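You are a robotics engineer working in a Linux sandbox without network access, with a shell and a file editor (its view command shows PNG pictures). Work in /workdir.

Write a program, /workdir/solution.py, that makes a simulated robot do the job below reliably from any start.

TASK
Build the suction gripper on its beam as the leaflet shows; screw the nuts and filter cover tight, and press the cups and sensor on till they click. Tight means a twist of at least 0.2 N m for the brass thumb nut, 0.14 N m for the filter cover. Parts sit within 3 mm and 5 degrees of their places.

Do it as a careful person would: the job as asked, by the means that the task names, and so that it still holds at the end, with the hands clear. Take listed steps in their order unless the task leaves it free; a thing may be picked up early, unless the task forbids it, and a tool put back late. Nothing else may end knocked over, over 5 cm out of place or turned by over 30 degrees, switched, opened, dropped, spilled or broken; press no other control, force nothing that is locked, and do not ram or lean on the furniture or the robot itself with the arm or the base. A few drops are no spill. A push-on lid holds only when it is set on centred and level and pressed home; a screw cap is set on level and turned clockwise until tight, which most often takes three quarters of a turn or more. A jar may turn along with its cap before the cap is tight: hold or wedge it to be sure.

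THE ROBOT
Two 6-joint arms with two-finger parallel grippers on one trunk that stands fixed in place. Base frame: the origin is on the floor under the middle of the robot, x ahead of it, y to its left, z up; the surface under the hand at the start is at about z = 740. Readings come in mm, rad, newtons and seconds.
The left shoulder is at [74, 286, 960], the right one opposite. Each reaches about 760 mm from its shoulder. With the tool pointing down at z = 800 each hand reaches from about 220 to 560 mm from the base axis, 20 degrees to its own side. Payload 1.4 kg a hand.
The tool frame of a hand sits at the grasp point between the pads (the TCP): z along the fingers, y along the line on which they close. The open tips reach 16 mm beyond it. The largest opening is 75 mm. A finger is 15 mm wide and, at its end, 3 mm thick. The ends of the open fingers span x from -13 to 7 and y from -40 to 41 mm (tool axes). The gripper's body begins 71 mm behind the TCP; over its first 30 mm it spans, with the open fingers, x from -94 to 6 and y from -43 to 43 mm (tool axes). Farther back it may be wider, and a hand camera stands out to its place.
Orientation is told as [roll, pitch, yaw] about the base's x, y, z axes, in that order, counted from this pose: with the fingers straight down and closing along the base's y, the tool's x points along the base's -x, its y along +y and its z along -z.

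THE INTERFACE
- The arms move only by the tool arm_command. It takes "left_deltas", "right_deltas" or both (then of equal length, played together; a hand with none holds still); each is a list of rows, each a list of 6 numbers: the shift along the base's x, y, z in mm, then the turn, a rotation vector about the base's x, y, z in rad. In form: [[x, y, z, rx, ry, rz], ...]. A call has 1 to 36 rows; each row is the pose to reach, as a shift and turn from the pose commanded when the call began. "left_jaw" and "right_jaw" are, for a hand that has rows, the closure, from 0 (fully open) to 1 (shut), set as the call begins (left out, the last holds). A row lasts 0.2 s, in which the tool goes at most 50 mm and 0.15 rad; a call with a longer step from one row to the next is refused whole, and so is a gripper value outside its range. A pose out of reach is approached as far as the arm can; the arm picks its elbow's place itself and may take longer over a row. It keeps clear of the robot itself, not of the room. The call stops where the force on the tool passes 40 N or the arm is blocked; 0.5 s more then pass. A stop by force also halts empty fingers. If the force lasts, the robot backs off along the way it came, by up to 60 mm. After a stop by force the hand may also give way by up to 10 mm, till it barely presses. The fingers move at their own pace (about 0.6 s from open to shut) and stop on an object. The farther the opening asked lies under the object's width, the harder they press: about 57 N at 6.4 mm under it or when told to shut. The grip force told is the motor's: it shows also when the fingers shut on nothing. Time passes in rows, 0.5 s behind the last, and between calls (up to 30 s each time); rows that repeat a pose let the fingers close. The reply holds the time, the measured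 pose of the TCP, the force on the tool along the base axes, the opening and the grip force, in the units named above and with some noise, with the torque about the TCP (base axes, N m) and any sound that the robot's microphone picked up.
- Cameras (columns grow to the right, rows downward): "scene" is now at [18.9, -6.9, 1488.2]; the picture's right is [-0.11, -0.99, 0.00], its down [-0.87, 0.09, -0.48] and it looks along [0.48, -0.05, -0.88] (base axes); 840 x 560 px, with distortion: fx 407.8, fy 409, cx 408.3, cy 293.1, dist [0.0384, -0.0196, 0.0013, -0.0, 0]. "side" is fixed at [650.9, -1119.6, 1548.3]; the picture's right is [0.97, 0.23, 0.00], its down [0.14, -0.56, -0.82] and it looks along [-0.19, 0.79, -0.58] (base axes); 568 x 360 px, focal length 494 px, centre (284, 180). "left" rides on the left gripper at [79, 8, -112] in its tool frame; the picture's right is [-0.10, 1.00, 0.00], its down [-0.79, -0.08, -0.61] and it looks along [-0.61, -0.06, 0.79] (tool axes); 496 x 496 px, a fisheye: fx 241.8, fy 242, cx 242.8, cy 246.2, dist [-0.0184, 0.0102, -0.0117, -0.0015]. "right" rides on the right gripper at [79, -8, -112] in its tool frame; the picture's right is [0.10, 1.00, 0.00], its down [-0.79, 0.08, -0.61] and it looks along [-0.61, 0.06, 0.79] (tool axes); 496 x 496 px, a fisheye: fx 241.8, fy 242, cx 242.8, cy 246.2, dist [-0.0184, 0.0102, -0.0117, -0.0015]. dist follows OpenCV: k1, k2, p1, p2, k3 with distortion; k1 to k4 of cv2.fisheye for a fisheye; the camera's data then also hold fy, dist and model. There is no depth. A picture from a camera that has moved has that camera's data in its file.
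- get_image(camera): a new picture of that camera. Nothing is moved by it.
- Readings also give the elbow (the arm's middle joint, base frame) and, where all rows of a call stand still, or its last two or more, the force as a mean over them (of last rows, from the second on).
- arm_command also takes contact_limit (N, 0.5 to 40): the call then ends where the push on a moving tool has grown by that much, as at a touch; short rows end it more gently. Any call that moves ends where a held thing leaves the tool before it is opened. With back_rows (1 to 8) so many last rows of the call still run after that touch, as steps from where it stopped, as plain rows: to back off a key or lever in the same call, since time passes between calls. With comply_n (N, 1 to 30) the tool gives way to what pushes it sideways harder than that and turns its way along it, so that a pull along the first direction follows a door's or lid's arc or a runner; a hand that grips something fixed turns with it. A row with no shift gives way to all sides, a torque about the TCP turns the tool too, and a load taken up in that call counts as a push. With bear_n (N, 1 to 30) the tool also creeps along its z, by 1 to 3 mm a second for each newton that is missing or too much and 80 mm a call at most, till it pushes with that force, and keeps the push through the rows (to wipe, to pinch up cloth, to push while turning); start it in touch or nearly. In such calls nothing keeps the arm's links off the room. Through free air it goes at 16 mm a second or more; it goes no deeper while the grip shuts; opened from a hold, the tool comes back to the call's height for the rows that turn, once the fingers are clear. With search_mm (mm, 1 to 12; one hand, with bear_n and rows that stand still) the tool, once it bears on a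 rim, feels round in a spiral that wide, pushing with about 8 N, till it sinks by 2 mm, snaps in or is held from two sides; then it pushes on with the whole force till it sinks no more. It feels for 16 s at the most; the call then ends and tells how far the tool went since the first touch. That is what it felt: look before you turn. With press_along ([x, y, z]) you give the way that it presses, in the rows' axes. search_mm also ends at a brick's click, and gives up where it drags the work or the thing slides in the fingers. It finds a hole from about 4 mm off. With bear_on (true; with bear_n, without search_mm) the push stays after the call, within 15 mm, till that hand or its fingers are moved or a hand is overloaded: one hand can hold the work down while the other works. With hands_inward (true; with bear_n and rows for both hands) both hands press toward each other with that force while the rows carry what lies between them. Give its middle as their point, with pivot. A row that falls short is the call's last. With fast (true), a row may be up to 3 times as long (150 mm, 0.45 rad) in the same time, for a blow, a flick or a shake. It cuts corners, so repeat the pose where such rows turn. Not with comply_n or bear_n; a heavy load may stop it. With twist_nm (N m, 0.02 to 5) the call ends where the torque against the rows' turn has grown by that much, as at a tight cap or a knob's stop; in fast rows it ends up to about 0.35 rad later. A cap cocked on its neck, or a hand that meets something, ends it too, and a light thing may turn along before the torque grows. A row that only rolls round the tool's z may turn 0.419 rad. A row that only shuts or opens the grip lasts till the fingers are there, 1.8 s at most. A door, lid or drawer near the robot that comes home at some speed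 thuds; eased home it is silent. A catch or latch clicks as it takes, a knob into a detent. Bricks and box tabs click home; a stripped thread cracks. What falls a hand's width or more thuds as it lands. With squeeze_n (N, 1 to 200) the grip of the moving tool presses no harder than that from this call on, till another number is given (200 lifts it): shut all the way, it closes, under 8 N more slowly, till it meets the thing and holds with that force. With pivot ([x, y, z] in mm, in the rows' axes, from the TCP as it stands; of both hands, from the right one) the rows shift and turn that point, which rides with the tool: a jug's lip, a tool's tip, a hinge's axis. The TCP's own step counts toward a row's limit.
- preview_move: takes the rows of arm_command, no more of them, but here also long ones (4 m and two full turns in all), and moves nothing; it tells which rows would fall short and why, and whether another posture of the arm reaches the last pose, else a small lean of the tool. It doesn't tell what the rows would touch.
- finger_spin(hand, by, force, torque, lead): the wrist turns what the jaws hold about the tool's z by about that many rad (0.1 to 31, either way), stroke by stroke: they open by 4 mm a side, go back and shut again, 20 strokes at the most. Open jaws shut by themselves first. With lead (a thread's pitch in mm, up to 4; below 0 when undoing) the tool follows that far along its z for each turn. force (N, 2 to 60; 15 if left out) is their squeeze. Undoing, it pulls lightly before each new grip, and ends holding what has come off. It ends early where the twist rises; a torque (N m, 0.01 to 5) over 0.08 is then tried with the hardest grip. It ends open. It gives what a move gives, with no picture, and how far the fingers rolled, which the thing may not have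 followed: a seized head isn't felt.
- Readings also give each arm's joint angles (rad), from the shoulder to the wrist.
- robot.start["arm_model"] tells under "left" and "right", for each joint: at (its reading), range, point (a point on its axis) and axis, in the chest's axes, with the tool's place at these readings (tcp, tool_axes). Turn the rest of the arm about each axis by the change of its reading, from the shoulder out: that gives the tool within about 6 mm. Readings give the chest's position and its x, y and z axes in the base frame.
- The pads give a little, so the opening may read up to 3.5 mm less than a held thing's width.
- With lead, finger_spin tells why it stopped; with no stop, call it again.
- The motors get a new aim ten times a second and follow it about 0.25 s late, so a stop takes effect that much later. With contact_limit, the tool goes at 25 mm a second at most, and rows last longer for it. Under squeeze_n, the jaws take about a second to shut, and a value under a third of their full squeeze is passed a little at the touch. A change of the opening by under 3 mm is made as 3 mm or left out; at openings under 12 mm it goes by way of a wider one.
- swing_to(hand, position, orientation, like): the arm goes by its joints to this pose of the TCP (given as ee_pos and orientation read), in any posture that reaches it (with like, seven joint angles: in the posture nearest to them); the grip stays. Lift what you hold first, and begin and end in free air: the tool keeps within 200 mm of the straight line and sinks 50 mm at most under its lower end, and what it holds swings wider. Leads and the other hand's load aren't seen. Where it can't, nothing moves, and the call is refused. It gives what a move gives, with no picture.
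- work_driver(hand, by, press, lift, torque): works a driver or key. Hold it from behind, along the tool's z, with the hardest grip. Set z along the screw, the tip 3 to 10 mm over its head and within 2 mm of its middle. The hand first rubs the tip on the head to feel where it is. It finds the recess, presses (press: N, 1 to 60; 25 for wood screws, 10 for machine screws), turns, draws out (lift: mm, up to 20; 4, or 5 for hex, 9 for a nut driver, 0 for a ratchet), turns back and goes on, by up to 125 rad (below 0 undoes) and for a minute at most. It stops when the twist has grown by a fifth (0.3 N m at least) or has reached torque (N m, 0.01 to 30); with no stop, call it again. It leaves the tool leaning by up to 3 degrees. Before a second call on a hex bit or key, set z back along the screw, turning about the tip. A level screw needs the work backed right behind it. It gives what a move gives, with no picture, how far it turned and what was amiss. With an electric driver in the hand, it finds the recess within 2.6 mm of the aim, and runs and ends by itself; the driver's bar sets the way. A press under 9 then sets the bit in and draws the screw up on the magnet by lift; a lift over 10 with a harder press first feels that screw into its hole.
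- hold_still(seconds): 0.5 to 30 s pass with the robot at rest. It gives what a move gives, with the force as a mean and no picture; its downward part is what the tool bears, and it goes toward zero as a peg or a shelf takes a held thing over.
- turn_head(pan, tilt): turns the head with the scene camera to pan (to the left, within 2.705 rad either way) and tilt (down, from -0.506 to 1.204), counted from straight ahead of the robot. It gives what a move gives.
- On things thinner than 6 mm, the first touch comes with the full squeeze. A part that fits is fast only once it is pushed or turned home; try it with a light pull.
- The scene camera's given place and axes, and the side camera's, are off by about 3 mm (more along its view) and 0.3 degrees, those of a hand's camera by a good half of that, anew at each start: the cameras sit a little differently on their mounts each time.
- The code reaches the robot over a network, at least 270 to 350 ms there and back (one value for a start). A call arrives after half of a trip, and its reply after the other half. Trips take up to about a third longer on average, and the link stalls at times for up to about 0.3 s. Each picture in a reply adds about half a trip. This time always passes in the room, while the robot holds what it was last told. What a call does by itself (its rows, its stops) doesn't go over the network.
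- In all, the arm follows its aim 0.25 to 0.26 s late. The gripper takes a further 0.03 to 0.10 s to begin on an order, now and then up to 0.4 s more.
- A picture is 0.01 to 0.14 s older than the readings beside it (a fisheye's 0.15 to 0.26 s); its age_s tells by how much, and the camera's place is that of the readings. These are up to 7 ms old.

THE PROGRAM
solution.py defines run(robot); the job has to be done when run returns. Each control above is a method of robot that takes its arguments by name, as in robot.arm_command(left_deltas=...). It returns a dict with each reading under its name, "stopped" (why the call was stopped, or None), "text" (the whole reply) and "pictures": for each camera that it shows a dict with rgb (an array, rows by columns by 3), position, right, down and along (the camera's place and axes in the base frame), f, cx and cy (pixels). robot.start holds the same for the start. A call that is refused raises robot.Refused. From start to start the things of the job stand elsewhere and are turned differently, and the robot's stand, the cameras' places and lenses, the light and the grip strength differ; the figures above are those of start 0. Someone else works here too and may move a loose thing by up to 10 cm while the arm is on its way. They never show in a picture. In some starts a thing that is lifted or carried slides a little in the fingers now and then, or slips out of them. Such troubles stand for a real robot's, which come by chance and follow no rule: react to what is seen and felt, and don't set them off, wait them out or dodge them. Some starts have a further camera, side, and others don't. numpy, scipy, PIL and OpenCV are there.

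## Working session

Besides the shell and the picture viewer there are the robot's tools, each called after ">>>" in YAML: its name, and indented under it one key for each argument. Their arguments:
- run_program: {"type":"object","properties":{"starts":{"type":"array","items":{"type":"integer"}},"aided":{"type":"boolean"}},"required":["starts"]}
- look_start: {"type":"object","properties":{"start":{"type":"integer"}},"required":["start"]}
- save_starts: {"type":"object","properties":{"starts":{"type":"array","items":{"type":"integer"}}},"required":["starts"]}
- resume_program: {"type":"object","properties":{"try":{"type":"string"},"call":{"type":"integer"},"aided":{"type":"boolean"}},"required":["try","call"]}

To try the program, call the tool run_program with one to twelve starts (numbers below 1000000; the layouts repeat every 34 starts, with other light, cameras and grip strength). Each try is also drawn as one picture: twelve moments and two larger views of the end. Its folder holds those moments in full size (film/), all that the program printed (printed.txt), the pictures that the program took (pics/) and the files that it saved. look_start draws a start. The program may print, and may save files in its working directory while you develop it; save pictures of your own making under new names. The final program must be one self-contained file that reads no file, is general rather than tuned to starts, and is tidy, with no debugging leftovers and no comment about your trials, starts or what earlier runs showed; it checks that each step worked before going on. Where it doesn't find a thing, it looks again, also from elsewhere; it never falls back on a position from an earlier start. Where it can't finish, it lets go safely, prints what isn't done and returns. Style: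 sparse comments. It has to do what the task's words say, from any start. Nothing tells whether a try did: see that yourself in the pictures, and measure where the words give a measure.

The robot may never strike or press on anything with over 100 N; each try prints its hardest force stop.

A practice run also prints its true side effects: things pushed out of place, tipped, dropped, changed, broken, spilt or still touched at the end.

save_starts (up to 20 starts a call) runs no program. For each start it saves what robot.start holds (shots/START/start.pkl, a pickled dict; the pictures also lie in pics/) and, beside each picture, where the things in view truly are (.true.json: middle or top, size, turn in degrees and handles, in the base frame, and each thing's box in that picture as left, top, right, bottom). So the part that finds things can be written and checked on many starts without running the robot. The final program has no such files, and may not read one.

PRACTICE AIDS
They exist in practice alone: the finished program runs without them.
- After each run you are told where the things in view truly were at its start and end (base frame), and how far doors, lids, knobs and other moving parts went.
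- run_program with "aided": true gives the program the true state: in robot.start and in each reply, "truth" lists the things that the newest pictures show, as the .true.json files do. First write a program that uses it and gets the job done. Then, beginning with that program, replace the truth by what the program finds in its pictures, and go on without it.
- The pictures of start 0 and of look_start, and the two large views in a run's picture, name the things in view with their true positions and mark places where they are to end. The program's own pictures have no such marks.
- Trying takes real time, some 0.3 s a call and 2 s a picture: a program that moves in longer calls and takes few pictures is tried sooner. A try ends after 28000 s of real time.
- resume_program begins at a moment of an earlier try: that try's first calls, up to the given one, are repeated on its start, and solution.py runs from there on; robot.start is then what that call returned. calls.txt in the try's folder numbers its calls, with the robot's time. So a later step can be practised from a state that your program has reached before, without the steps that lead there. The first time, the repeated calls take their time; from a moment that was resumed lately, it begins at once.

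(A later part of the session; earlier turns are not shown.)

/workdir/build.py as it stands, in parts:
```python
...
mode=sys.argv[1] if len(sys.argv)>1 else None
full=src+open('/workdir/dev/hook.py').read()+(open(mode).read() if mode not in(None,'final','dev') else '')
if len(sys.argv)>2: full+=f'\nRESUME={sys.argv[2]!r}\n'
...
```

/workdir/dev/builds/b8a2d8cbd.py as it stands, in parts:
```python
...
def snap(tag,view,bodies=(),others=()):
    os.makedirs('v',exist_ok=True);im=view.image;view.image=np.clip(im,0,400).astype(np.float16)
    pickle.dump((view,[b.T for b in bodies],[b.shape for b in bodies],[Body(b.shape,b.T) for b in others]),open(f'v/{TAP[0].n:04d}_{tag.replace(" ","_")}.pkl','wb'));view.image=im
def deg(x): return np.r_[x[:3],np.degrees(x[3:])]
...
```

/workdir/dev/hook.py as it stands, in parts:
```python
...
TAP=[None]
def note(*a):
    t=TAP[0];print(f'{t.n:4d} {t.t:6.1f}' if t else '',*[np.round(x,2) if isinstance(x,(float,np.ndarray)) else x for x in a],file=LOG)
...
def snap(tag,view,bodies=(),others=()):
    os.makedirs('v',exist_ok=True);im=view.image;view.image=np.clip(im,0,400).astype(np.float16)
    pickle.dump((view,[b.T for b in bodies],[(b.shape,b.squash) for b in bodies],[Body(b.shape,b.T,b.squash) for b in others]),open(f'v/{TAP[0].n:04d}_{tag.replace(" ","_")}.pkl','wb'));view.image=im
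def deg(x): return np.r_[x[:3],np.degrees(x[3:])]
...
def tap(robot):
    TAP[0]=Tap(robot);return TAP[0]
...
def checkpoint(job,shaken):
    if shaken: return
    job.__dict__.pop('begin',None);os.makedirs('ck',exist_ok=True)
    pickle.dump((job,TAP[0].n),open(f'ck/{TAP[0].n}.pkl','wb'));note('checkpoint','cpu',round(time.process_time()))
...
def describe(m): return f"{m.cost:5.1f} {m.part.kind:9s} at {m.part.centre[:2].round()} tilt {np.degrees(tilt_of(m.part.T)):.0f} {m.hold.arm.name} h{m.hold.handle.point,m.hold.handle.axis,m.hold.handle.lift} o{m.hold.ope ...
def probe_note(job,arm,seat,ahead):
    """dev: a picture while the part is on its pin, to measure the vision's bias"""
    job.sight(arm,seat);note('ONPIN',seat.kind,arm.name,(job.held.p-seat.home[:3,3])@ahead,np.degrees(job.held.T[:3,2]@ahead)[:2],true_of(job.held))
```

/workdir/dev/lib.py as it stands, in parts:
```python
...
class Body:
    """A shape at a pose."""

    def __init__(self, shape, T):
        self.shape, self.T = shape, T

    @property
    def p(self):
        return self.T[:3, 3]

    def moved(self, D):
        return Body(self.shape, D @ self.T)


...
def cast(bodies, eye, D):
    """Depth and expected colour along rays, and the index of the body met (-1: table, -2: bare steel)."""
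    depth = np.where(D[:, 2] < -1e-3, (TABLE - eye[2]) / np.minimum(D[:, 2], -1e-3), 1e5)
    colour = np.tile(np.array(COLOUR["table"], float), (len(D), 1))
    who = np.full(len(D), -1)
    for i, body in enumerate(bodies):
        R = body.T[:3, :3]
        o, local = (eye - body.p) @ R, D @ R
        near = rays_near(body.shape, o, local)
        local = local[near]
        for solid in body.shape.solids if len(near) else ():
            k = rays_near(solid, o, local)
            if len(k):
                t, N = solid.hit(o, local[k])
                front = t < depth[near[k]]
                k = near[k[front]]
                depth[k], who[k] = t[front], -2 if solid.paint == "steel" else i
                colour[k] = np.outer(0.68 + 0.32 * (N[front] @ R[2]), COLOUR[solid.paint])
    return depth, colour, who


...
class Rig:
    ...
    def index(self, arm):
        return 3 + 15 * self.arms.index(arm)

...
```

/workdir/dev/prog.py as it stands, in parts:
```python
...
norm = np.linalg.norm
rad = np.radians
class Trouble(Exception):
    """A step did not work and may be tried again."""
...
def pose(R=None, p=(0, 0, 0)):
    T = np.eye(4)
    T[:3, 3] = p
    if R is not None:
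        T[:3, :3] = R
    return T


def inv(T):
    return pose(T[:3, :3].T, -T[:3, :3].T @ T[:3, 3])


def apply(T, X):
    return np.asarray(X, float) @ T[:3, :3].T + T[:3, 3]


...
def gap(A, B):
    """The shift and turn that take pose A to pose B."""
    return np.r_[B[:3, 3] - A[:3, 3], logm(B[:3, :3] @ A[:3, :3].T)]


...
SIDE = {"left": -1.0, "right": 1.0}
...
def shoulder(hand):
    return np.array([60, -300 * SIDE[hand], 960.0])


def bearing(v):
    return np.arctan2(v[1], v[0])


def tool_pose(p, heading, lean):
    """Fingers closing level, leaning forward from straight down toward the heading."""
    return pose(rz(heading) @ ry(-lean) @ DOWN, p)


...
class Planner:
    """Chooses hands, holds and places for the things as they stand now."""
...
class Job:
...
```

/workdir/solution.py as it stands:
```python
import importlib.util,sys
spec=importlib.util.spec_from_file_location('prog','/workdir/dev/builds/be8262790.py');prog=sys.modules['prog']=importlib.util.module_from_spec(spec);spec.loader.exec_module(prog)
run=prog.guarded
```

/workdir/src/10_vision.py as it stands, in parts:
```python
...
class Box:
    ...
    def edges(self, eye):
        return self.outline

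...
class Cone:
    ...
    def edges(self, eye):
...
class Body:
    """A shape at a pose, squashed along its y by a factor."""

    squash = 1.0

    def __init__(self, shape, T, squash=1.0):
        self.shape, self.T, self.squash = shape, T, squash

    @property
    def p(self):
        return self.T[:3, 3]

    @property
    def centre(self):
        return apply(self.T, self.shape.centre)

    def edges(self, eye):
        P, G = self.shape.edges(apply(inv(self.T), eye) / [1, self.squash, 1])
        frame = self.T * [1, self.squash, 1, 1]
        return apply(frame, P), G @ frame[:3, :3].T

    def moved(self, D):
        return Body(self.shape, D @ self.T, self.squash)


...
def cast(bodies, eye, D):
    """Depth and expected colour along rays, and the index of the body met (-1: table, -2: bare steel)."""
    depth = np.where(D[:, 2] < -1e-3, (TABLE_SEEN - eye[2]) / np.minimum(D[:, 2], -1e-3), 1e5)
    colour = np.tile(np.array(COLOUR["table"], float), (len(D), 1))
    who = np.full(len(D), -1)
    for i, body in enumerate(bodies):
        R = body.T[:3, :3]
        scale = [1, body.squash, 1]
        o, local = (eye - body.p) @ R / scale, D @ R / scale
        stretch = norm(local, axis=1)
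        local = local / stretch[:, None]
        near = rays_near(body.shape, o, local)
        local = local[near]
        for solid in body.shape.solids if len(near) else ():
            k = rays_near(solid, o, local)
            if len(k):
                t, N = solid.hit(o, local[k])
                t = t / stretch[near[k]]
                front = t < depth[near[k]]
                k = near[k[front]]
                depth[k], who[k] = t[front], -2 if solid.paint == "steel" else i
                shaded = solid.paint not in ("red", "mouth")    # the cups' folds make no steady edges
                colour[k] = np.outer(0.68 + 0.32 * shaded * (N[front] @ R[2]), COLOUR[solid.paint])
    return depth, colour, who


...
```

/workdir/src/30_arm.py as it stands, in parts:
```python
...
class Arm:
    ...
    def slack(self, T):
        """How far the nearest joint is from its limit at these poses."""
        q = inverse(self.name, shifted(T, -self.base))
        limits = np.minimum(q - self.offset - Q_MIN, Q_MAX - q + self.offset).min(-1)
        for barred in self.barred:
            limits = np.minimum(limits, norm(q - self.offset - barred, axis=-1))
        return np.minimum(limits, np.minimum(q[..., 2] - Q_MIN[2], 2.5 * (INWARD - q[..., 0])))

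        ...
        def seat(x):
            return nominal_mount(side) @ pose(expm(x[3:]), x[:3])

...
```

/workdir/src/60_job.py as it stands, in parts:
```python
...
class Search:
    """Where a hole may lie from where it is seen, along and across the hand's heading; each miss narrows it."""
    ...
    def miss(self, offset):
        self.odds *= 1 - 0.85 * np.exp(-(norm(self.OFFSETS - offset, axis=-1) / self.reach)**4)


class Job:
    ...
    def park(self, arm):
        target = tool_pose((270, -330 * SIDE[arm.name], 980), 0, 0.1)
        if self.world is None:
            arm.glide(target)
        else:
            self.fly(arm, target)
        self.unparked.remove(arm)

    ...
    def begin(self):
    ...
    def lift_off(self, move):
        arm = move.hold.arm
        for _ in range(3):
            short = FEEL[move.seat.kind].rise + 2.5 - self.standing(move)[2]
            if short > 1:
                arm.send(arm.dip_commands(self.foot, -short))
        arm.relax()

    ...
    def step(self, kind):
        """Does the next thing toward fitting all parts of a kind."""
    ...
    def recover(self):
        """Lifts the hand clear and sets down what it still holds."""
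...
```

```bash
cd /workdir; python3 - <<'EOF'
p='src/10_vision.py'; s=open(p).read()
def rep(a,b):
    global s
    assert a in s,a
    s=s.replace(a,b)
rep('''    """A shape at a pose, squashed along its y by a factor."""

    squash = 1.0

    def __init__(self, shape, T, squash=1.0):
        self.shape, self.T, self.squash = shape, T, squash
''','''    """A shape at a pose."""

    def __init__(self, shape, T):
        self.shape, self.T = shape, T
''')
rep('''        P, G = self.shape.edges(apply(inv(self.T), eye) / [1, self.squash, 1])
        frame = self.T * [1, self.squash, 1, 1]
        return apply(frame, P), G @ frame[:3, :3].T
''','''        P, G = self.shape.edges(apply(inv(self.T), eye))
        return apply(self.T, P), G @ self.T[:3, :3].T
''')
rep("Body(self.shape, D @ self.T, self.squash)","Body(self.shape, D @ self.T)")
rep('''        scale = [1, body.squash, 1]
        o, local = (eye - body.p) @ R / scale, D @ R / scale
        stretch = norm(local, axis=1)
        local = local / stretch[:, None]
''','''        o, local = (eye - body.p) @ R, D @ R
''')
rep('''                t = t / stretch[near[k]]
''','')
open(p,'w').write(s)
p='dev/hook.py'; s=open(p).read()
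rep("[(b.shape,b.squash) for b in bodies],[Body(b.shape,b.T,b.squash) for b in others]","[b.shape for b in bodies],[Body(b.shape,b.T) for b in others]")
a=s.index('def probe_note')
s=s[:a]+'''def probe_note(job,move): pass
def my_start():
    b=os.path.basename(os.getcwd());return int(b.split('start')[1].split('_')[0]) if 'start' in b else int(os.environ.get('START',0))
'''
open(p,'w').write(s)
EOF
cat dev/sv.py; sed -n 60,80p dev/mock.py
mkdir -p dev/x; cat > dev/x/x1.py <<'EOF'

# ---- experiment: one cross arm, its nut and cups; or filter, cover, sensor
T0=time.time();N0=my_start();CUPS=N0%34 not in (3,10,11,2)
def open_seats(self,kind):
    S=[s for s in self.world.seats if s.kind==kind and not s.filled];bars=[b for b in self.world.fitted if b.kind=='cross arm']
    near=[s for s in S if any(abs(s.p[1]-b.p[1])<20 for b in bars)]
    return near or S if kind in('nut','cup') else S
Planner.open_seats=open_seats;Planner.rescue=lambda s,m:None
def probe_note(job,move):
    if move.seat.kind!='cup': return
    rng=np.random.default_rng(TAP[0].n);b=job.bias[move.hold.arm.name,'cup'].copy();on=True
    for k in range(8):
        if on: job.lift_off(move)
        on=job.tap(move,b+rng.normal(size=2)*[1.1,.6]) is None
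    search=Search(b,(.9,.35),.6)
    for k in range(10):
        if on: return
        m=job.tap(move,search.aim());on=m is None
        if not on: search.miss(m)
    raise Trouble('lost the pin')
def mapping(job):
    rng=np.random.default_rng(1);out=[]
    for k in range(500):
        arm=job.arms[k%2];side=-SIDE[arm.name];y=side*rng.uniform(-120,420);z=rng.choice([752,765,790,830,880]);lean=rad(rng.uniform(-35,45))
        h=bearing(np.array([230,y])-shoulder(arm.name)[:2])+rad(rng.uniform(-130,130))
        Ts=[tool_pose((x,y,z),h,lean) for x in np.linspace(380,170,36)];sl=arm.slack(np.array(Ts))
        Ts=[T for T,s in zip(Ts,sl) if s>.05]
        if len(Ts)<5: continue
        try: r=job.robot.r.preview_move(**{arm.name+'_deltas':[gap(arm.aim,T).tolist() for T in Ts]})
        except Exception as e: r={'text':repr(e)}
        out.append((arm.name,Ts,r['text']));pickle.dump(out,open('map.pkl','wb'))
def build(self):
    self.begin()
    if N0==3: 
        for arm in list(self.unparked): self.park(arm)
        mapping(self)
    for kind,n in ([('cross arm',1),('nut',1),('cup',2)] if CUPS else [('filter',1),('cover',1),('sensor',1)]):
        setbacks,shaken=0,False
        while shaken or sum(s.fast for s in self.world.seats if s.kind==kind)<n:
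            checkpoint(self,shaken)
            if time.time()-T0>45*60 or setbacks>4: break
            try:
                self.recover() if shaken else self.step(kind)
                shaken=False
            except (Trouble,self.robot.Refused) as trouble:
                note('TROUBLE',repr(trouble));setbacks,shaken=setbacks+1,True
    note('END real min',(time.time()-T0)/60)
Job.build=build
EOF
python3 build.py dev/x/x1.py; mkdir -p tmp/m0 tmp/m1; (cd tmp/m0; START=0 timeout 560 python3 ../../dev/mock.py 0 > out.txt 2>&1 &) ; cd tmp/m1; START=11 timeout 560 python3 ../../dev/mock.py 11 > out.txt 2>&1; sleep 20; tail -n 30 ../m0/out.txt | cut -c1-200; tail -n 30 out.txt | cut -c1-200
```

```text
"""sv.py RUN "glob,glob" [k] [cols] [crop around first body, px] : overlays of saved views -> tmp/a.png"""
import sys,glob;sys.path.insert(0,'/workdir/dev')
from prog import *
from show import sheet
k=float(sys.argv[3]) if len(sys.argv)>3 else 2;cols=int(sys.argv[4]) if len(sys.argv)>4 else 3;crop=int(sys.argv[5]) if len(sys.argv)>5 else 0
ims=[]
for f in sorted(sum((glob.glob(f'/workdir/runs/{sys.argv[1]}/v/{g}.pkl') for g in sys.argv[2].split(',')),[])):
    v,Ts,shapes,others=pickle.load(open(f,'rb'));v.image=v.image.astype(np.float32);B=[Body(s[0],T,s[1]) if isinstance(s,tuple) else Body(s,T) for s,T in zip(shapes,Ts)]
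    im=overlay(v,B if len(sys.argv)<7 else [],[o for o in others if all(norm(o.p-b.p)>1e-6 for b in B)],k)
    if crop:
        u=v.project(apply(B[0].T,B[0].shape.centre));u=(v.lens.size-1-u if v.lens.fisheye else u)
        im=cv2.getRectSubPix(im,(int(2*crop*k),int(2*crop*k)),tuple(float(x) for x in k*u))
    cv2.putText(im,f.split('/')[-1][:-4],(5,18),0,.6,(0,255,255),2);ims.append(im)
cv2.imwrite('/workdir/tmp/a.png',sheet(ims,cols))
            if not hasattr(s,'D'): s.D=L.rays(g)
            D=s.D@C[:3,:3].T;d,c,w=cast(s.bodies,C[:3,3],D);X=C[:3,3]+D*d[:,None]-s.bodies[0].p;c[(w==-1)&((abs(X[:,1])>467)|(X[:,0]<-265)|(X[:,0]>345))]=(60,60,62)
            p['rgb']=cv2.GaussianBlur(c.reshape(496,496,3),(0,0),.7).astype(np.uint8)
        return dict(pictures={camera:p})
if __name__=='__main__':
    os.makedirs('/workdir/tmp/mock',exist_ok=True);os.chdir('/workdir/tmp/mock');run(Mock(int(sys.argv[1])))
  File "/workdir/tmp/m0/../../dev/mock.py", line 65, in <module>
    os.makedirs('/workdir/tmp/mock',exist_ok=True);os.chdir('/workdir/tmp/mock');run(Mock(int(sys.argv[1])))
                                                                                 ~~~^^^^^^^^^^^^^^^^^^^^^^^^
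  File "/workdir/dev/prog.py", line 2382, in run
    job.build()
    ~~~~~~~~~^^
  File "/workdir/dev/prog.py", line 2480, in build
    self.begin()
    ~~~~~~~~~~^^
  File "/workdir/dev/prog.py", line 1874, in begin
    views = self.survey()
  File "/workdir/dev/prog.py", line 1855, in survey
    self.travel(arm, next((T for T in poses if arm.slack(T) > 0.3), max(poses, key=arm.slack)), 75)
    ~~~~~~~~~~~^^^^^^^^^^^^^^^^^^^^^^^^^^^^^^^^^^^^^^^^^^^^^^^^^^^^^^^^^^^^^^^^^^^^^^^^^^^^^^^^^^^^
  File "/workdir/dev/prog.py", line 1777, in travel
    self.fly(arm, target, opening)
    ~~~~~~~~^^^^^^^^^^^^^^^^^^^^^^
  File "/workdir/dev/prog.py", line 1799, in fly
    arm.glide(*path[1:-1], target, opening=opening)
    ~~~~~~~~~^^^^^^^^^^^^^^^^^^^^^^^^^^^^^^^^^^^^^^
  File "/workdir/dev/prog.py", line 873, in glide
    reply = self.send(commands + commands[-1:] * (2 + 3 * stretched) + [goal + self.friction(goal)[1]] * (1 + stretched), opening)
  File "/workdir/dev/prog.py", line 827, in send
    reply = self.robot.arm_command(**{self.name + "_deltas": rows}, **options)
  File "/workdir/dev/prog.py", line 2400, in call
    r=getattr(s.r,name)(**kw);s.n+=1;s.t=r.get('t',s.t);s.truth=r.get('truth',s.truth)
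  File "/workdir/tmp/m0/../../dev/mock.py", line 38, in arm_command
    for p in s.loose:
             ^^^^^^^
AttributeError: 'Mock' object has no attribute 'loose'
1345 2751.2   held sensor 0.97 121 [-0.01  0.    0.01 -0.    0.01 -0.01] 32.8
1346 2752.6 hover [3.88 0.  ] [ 4.22 -0.03 11.  ] [0.03 0.15] []
1347 2755.6 twirl sensor [1.69 0.2  8.85] [0. 0. 0.] 32.8
1351 2760.6 look left 0.97 [-0.12 -0.35 -0.13  0.03  0.01 -0.26]
1351 2760.6   held sensor 0.97 121 [-0.    0.    0.01 -0.   -0.02 -0.01] 32.8
1352 2762.0 hover [ 0.38 -1.38] [ 0.71 -1.44 11.2 ] [-0.02 -0.04] []
1353 2765.0 twirl sensor [-1.47 -1.57  9.01] [0. 0. 0.] 32.8
1357 2770.0 look left 0.96 [ 0.02  0.79 -0.    0.05  0.03  0.21]
1357 2770.0   held sensor 0.97 121 [ 0.   -0.    0.01 -0.   -0.04 -0.01] 32.8
1358 2771.4 hover [0.12 1.5 ] [ 0.46  1.62 11.29] [-0.02 -0.17] []
1359 2774.4 twirl sensor [-2.1   1.84  8.83] [0. 0. 0.] 32.8
1363 2779.4 look left 0.97 [-0.07 -0.58 -0.28 -0.03  0.01 -0.12]
1363 2779.4   held sensor 0.97 122 [-0.01  0.   -0.   -0.    0.02 -0.  ] 32.8
1364 2780.8 hover [-3.  0.] [-2.57 -0.   11.11] [0.05 0.07] []
1365 2783.8 twirl sensor [-5.35  0.39  8.81] [0. 0. 0.] 32.8
1369 2789.0 look left 0.97 [ 0.16  0.01  0.27 -0.02 -0.06 -0.02]
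1369 2789.0   held sensor 0.97 121 [-0.   -0.    0.   -0.   -0.   -0.01] 32.8
1369 2789.0 hover [ 2.62 -1.38] [ 3.42 -1.43 11.7 ] [-0.11 -0.07] []
1370 2792.0 twirl sensor [ 0.73 -1.37  9.11] [0. 0. 0.] 32.8
1371 2793.8 TROUBLE Trouble('the sensor does not find its pin')
1371 2793.8 END real min 1.3
1374 2797.4 look left 0.97 [ 0.05 -0.06  0.4  -0.06 -0.07  0.14]
1374 2797.4   held sensor 0.97 125 [-0.   -0.    0.   -0.   -0.01 -0.  ] 32.8
1374 2797.4 ===== unload   3.1 sensor    at [497. 222.] tilt 0 left h((0, 0, 20), 1, 0) o48 pick(0,20) -> [305.  157.5] (-30,20)
1377 2802.6 look left 0.97 [-0.42  0.07 -0.15  0.08  0.16 -0.16]
1377 2802.6   held sensor 0.97 125 [-0.   -0.01 -0.   -0.    0.   -0.01] 32.8
1379 2806.4 put 739.48 [0 0 0]
1383 2811.8 look left 0.97 [-0.06  0.15  0.02  0.05  0.01  0.03]
1383 2811.8   refit sensor 0.97 155 [ 0.72 -0.    0.02  0.    0.    0.01] [301.99 158.65 755.05]
Not done: cross arm, cross arm, cross arm, cross arm, nut, nut, nut, nut, cup, cup, cup, cup, cup, cup, cup, cup, filter, cover, sensor
```

```bash
cd /workdir; ls tmp/world*.pkl; grep -n "TROUBLE\|=====\|Error\|screw " tmp/m1/out.txt | cut -c1-170 | head; cd tmp/m0; n=$(ls ../world*.pkl | sed 's/.*world//;s/.pkl//' | grep -x "7\|4\|1" | head -1); START=$n timeout 500 python3 ../../dev/mock.py $n > out.txt 2>&1; grep -v "look\|held" out.txt | grep -A60 "== .* cup" | cut -c1-170 | head -70; tail -n 3 out.txt
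```

```text
tmp/world1.pkl
tmp/world11.pkl
tmp/world16.pkl
tmp/world2.pkl
tmp/world4.pkl
tmp/world7.pkl
41:  30   52.6 =====   0.1 filter    at [ 581. -118.] tilt 0 right h((0, 0, 16), None, 0) o32 pick(22,20) -> SEAT [ 493. -173.] (15,20)
91: 100  169.4 TROUBLE Trouble('the filter does not find its pin')
94: 103  173.0 ===== unload   3.1 filter    at [ 493. -175.] tilt 1 right h((0, 0, 16), None, 0) o30 pick(14,20) -> [387.5  27.5] (45,20)
101: 111  185.6 =====   0.1 filter    at [390.  23.] tilt 0 right h((0, 0, 16), None, 0) o32 pick(45,20) -> SEAT [ 493. -173.] (15,20)
150: 178  293.4 TROUBLE Trouble('the filter does not find its pin')
153: 181  297.0 ===== unload   3.1 filter    at [ 494. -174.] tilt 0 right h((0, 0, 16), None, 0) o30 pick(14,20) -> [387.5  27.5] (45,20)
160: 189  309.6 =====   0.1 filter    at [388.  27.] tilt 0 right h((0, 0, 16), None, 0) o32 pick(45,20) -> SEAT [ 493. -173.] (15,20)
209: 258  420.0 TROUBLE Trouble('the filter does not find its pin')
212: 261  423.6 ===== unload   3.1 filter    at [ 494. -176.] tilt 0 right h((0, 0, 16), None, 0) o30 pick(14,20) -> [387.5  27.5] (45,20)
219: 269  436.2 =====   0.1 filter    at [385.  29.] tilt 0 right h((0, 0, 16), None, 0) o32 pick(45,20) -> SEAT [ 493. -173.] (15,20)
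 861 1887.2 =====   1.2 cup       at [360. 114.] tilt 0 left h((0, 0, 13), None, 0) o39 pick(-30,35) -> SEAT [650. 171.] (-15,35)
 863 1891.0   refit cup 0.64 188 [ 0.85 -0.13  0.21 -0.   -0.    0.  ] [360.36 114.28 751.53]
 865 1893.2   refit cup 0.64 176 [-0.49 -0.54  0.06 -0.   -0.   -0.  ] [361.21 114.15 751.74]
 866 1895.2 at grasp [-0.07 -0.11  0.07 -0.   -0.02 -0.03]
 873 1906.8 closed 21.8 0 [([359.0, 107.0, 751.0], 0, -169.0, [740.0, 763.0])]
 876 1912.4   slid? 0.57 87 [ 0.23  1.37 -0.16 -0.43 -1.41  0.  ]
 876 1912.4   pin 0.0 30 [0. 0. 0.]
 878 1914.4   slid? 0.59 87 [-0.07  0.18 -0.01 -0.49 -1.23  0.01]
 878 1914.4   pin 0.0 28 [0. 0. 0.]
 880 1915.8   slid? 0.59 87 [-0.05  0.09 -0.01 -0.45 -1.05 -0.  ]
 880 1915.8   pin 0.07 26 [-0.02  0.01 -0.04]
 880 1915.8 hover [0. 0.] [ 0.16 -0.16] [ 0.91 -0.13 10.93] [-0.24 -0.33] []
 881 1917.4 dipped [-1.05 -0.22  2.7 ] [0. 0. 0.]
 882 1917.4   slid? 0.59 87 [-0.03  0.06 -0.01 -0.4  -0.92 -0.  ]
 882 1917.4   pin 0.0 0 [0. 0. 0.]
 882 1917.4 TAP [0. 0.] [ 0.16 -0.16] [-0.98 -0.31  2.75] [ 0.41 -0.26] []
 885 1920.4   slid? 0.59 87 [-0.03  0.04 -0.01 -0.37 -0.83 -0.  ]
 885 1920.4   pin 0.07 27 [0.04 0.   0.07]
 885 1920.4 hover [ 0.28 -0.17] [ 0.3  -0.31] [ 1.36 -0.26 12.22] [-0.63 -0.27] []
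 886 1922.0 dipped [-0.81 -0.36  3.04] [0. 0. 0.]
 887 1922.0   slid? 0.59 87 [-0.02  0.04 -0.01 -0.34 -0.76 -0.  ]
 887 1922.0   pin 0.0 0 [0. 0. 0.]
 887 1922.0 TAP [ 0.28 -0.17] [ 0.3  -0.31] [-1.18 -0.42  1.62] [ 0.29 -0.19] []
 891 1926.4   slid? 0.59 87 [-0.02  0.03 -0.01 -0.31 -0.68 -0.01]
 891 1926.4   pin 0.07 28 [0.03 0.   0.06]
 891 1926.4 hover [0.56 0.02] [ 0.39 -0.02] [ 1.45  0.03 12.19] [-0.85 -0.41] []
 892 1928.0 dipped [-0.72 -0.07  3.01] [0. 0. 0.]
 893 1928.0   slid? 0.58 87 [-0.01  0.02 -0.01 -0.26 -0.55 -0.  ]
 893 1928.0   pin 0.0 0 [0. 0. 0.]
 893 1928.0 TAP [0.56 0.02] [ 0.39 -0.02] [-1.1  -0.12  1.61] [ 0.1  -0.33] []
 897 1932.4   slid? 0.58 87 [-0.    0.02 -0.01 -0.23 -0.48 -0.01]
 897 1932.4   pin 0.04 27 [-0.01 -0.   -0.01]
 899 1933.8   slid? 0.57 87 [-0.    0.02 -0.   -0.22 -0.47 -0.  ]
 899 1933.8   pin 0.14 18 [ 0.06 -0.11  0.12]
 899 1933.8 hover [0.35 1.29] [0.34 1.37] [0.81 1.39 9.7 ] [-0.82 -0.27] []
 900 1935.4 dipped [-0.88  1.31  2.65] [0. 0. 0.]
 901 1935.4   slid? 0.57 87 [-0.    0.02 -0.   -0.2  -0.41 -0.  ]
 901 1935.4   pin 0.0 0 [0. 0. 0.]
 901 1935.4 TAP [0.35 1.29] [0.34 1.37] [-0.84  1.38  2.69] [-0.2 -0.2] []
 905 1939.8   slid? 0.57 87 [-0.    0.02 -0.   -0.18 -0.4   0.  ]
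 905 1939.8   pin 0.0 15 [ 0.    0.04 -0.  ]
 905 1939.8 hover [-1.5   0.57] [-1.58  0.7 ] [-0.82  0.74 10.92] [-0.64  0.25] []
 906 1941.4 dipped [-2.72  0.65  2.95] [0. 0. 0.]
 907 1941.4   slid? 0.57 87 [-0.01  0.02  0.   -0.17 -0.38  0.  ]
 907 1941.4   pin 0.0 0 [0. 0. 0.]
 907 1941.4 TAP [-1.5   0.57] [-1.58  0.7 ] [-3.23  0.62  1.52] [0.25 0.32] []
 911 1945.8   slid? 0.57 87 [-0.    0.02  0.   -0.17 -0.37  0.  ]
 911 1945.8   pin 0.0 27 [0. 0. 0.]
 913 1947.2   slid? 0.56 87 [ 0.    0.02 -0.01 -0.13 -0.25 -0.  ]
 913 1947.2   pin 0.11 13 [0.01 0.18 0.  ]
 915 1948.6   slid? 0.55 87 [ 0.    0.02 -0.01 -0.09 -0.15 -0.  ]
 915 1948.6   pin 0.04 25 [0.04 0.07 0.07]
 915 1948.6 hover [-0.75  0.06] [-0.31  0.  ] [ 0.74  0.05 12.16] [-1.18  0.01] []
 916 1950.2 dipped [-1.42 -0.05  3.  ] [0. 0. 0.]
 917 1950.2   slid? 0.55 87 [ 0.    0.01 -0.01 -0.09 -0.13  0.  ]
 917 1950.2   pin 0.0 0 [0. 0. 0.]
 917 1950.2 TAP [-0.75  0.06] [-0.31  0.  ] [-1.73 -0.14  1.76] [-0.21  0.08] []
 920 1953.2   slid? 0.55 87 [ 0.    0.01 -0.01 -0.08 -0.12 -0.  ]
 920 1953.2   pin 0.07 26 [0.03 0.19 0.04]
 920 1953.2 hover [-0.47 -0.08] [-0.21 -0.1 ] [ 0.85 -0.05 12.22] [-1.27  0.05] []
 921 1954.8 dipped [-1.32 -0.16  3.05] [0. 0. 0.]
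--
 948 1986.2 =====   1.9 cup       at [383. -86.] tilt 0 right h((0, 0, 13), None, 0) o39 pick(30,40) -> SEAT [ 649. -107.] (15,40)
 951 1994.4   refit cup 0.52 185 [0.29 0.36 0.14 0.   0.   0.  ] [382.77 -86.44 759.53]
 953 1996.6   refit cup 0.58 149 [ 0.28 -0.08  0.05 -0.   -0.   -0.  ] [383.06 -86.08 759.66]
 954 1998.6 at grasp [-0.38 -0.01 -0.16  0.06  0.1  -0.01]
 957 2003.8 closed 20.5 0 [([383.0, -92.0, 759.0], 0, 167.0, [748.0, 771.0])]
 960 2009.4   slid? 0.0 82 [0. 0. 0. 0. 0. 0.]
 960 2009.4    absent? cup [ 650.19 -108.81  847.84] 0.0 82.44 0.0
 960 2009.4 TROUBLE Trouble('the cup is not in the fingers')
1082 2177.4 pressed True 0.03 []
1082 2177.4 END real min 2.78
Not done: cross arm, cross arm, cross arm, cross arm, nut, nut, nut, nut, cup, cup, cup, cup, cup, cup, filter, cover, sensor
```

```bash
cd /workdir; python3 build.py dev/x/x1.py
```

```text
(no output)
```

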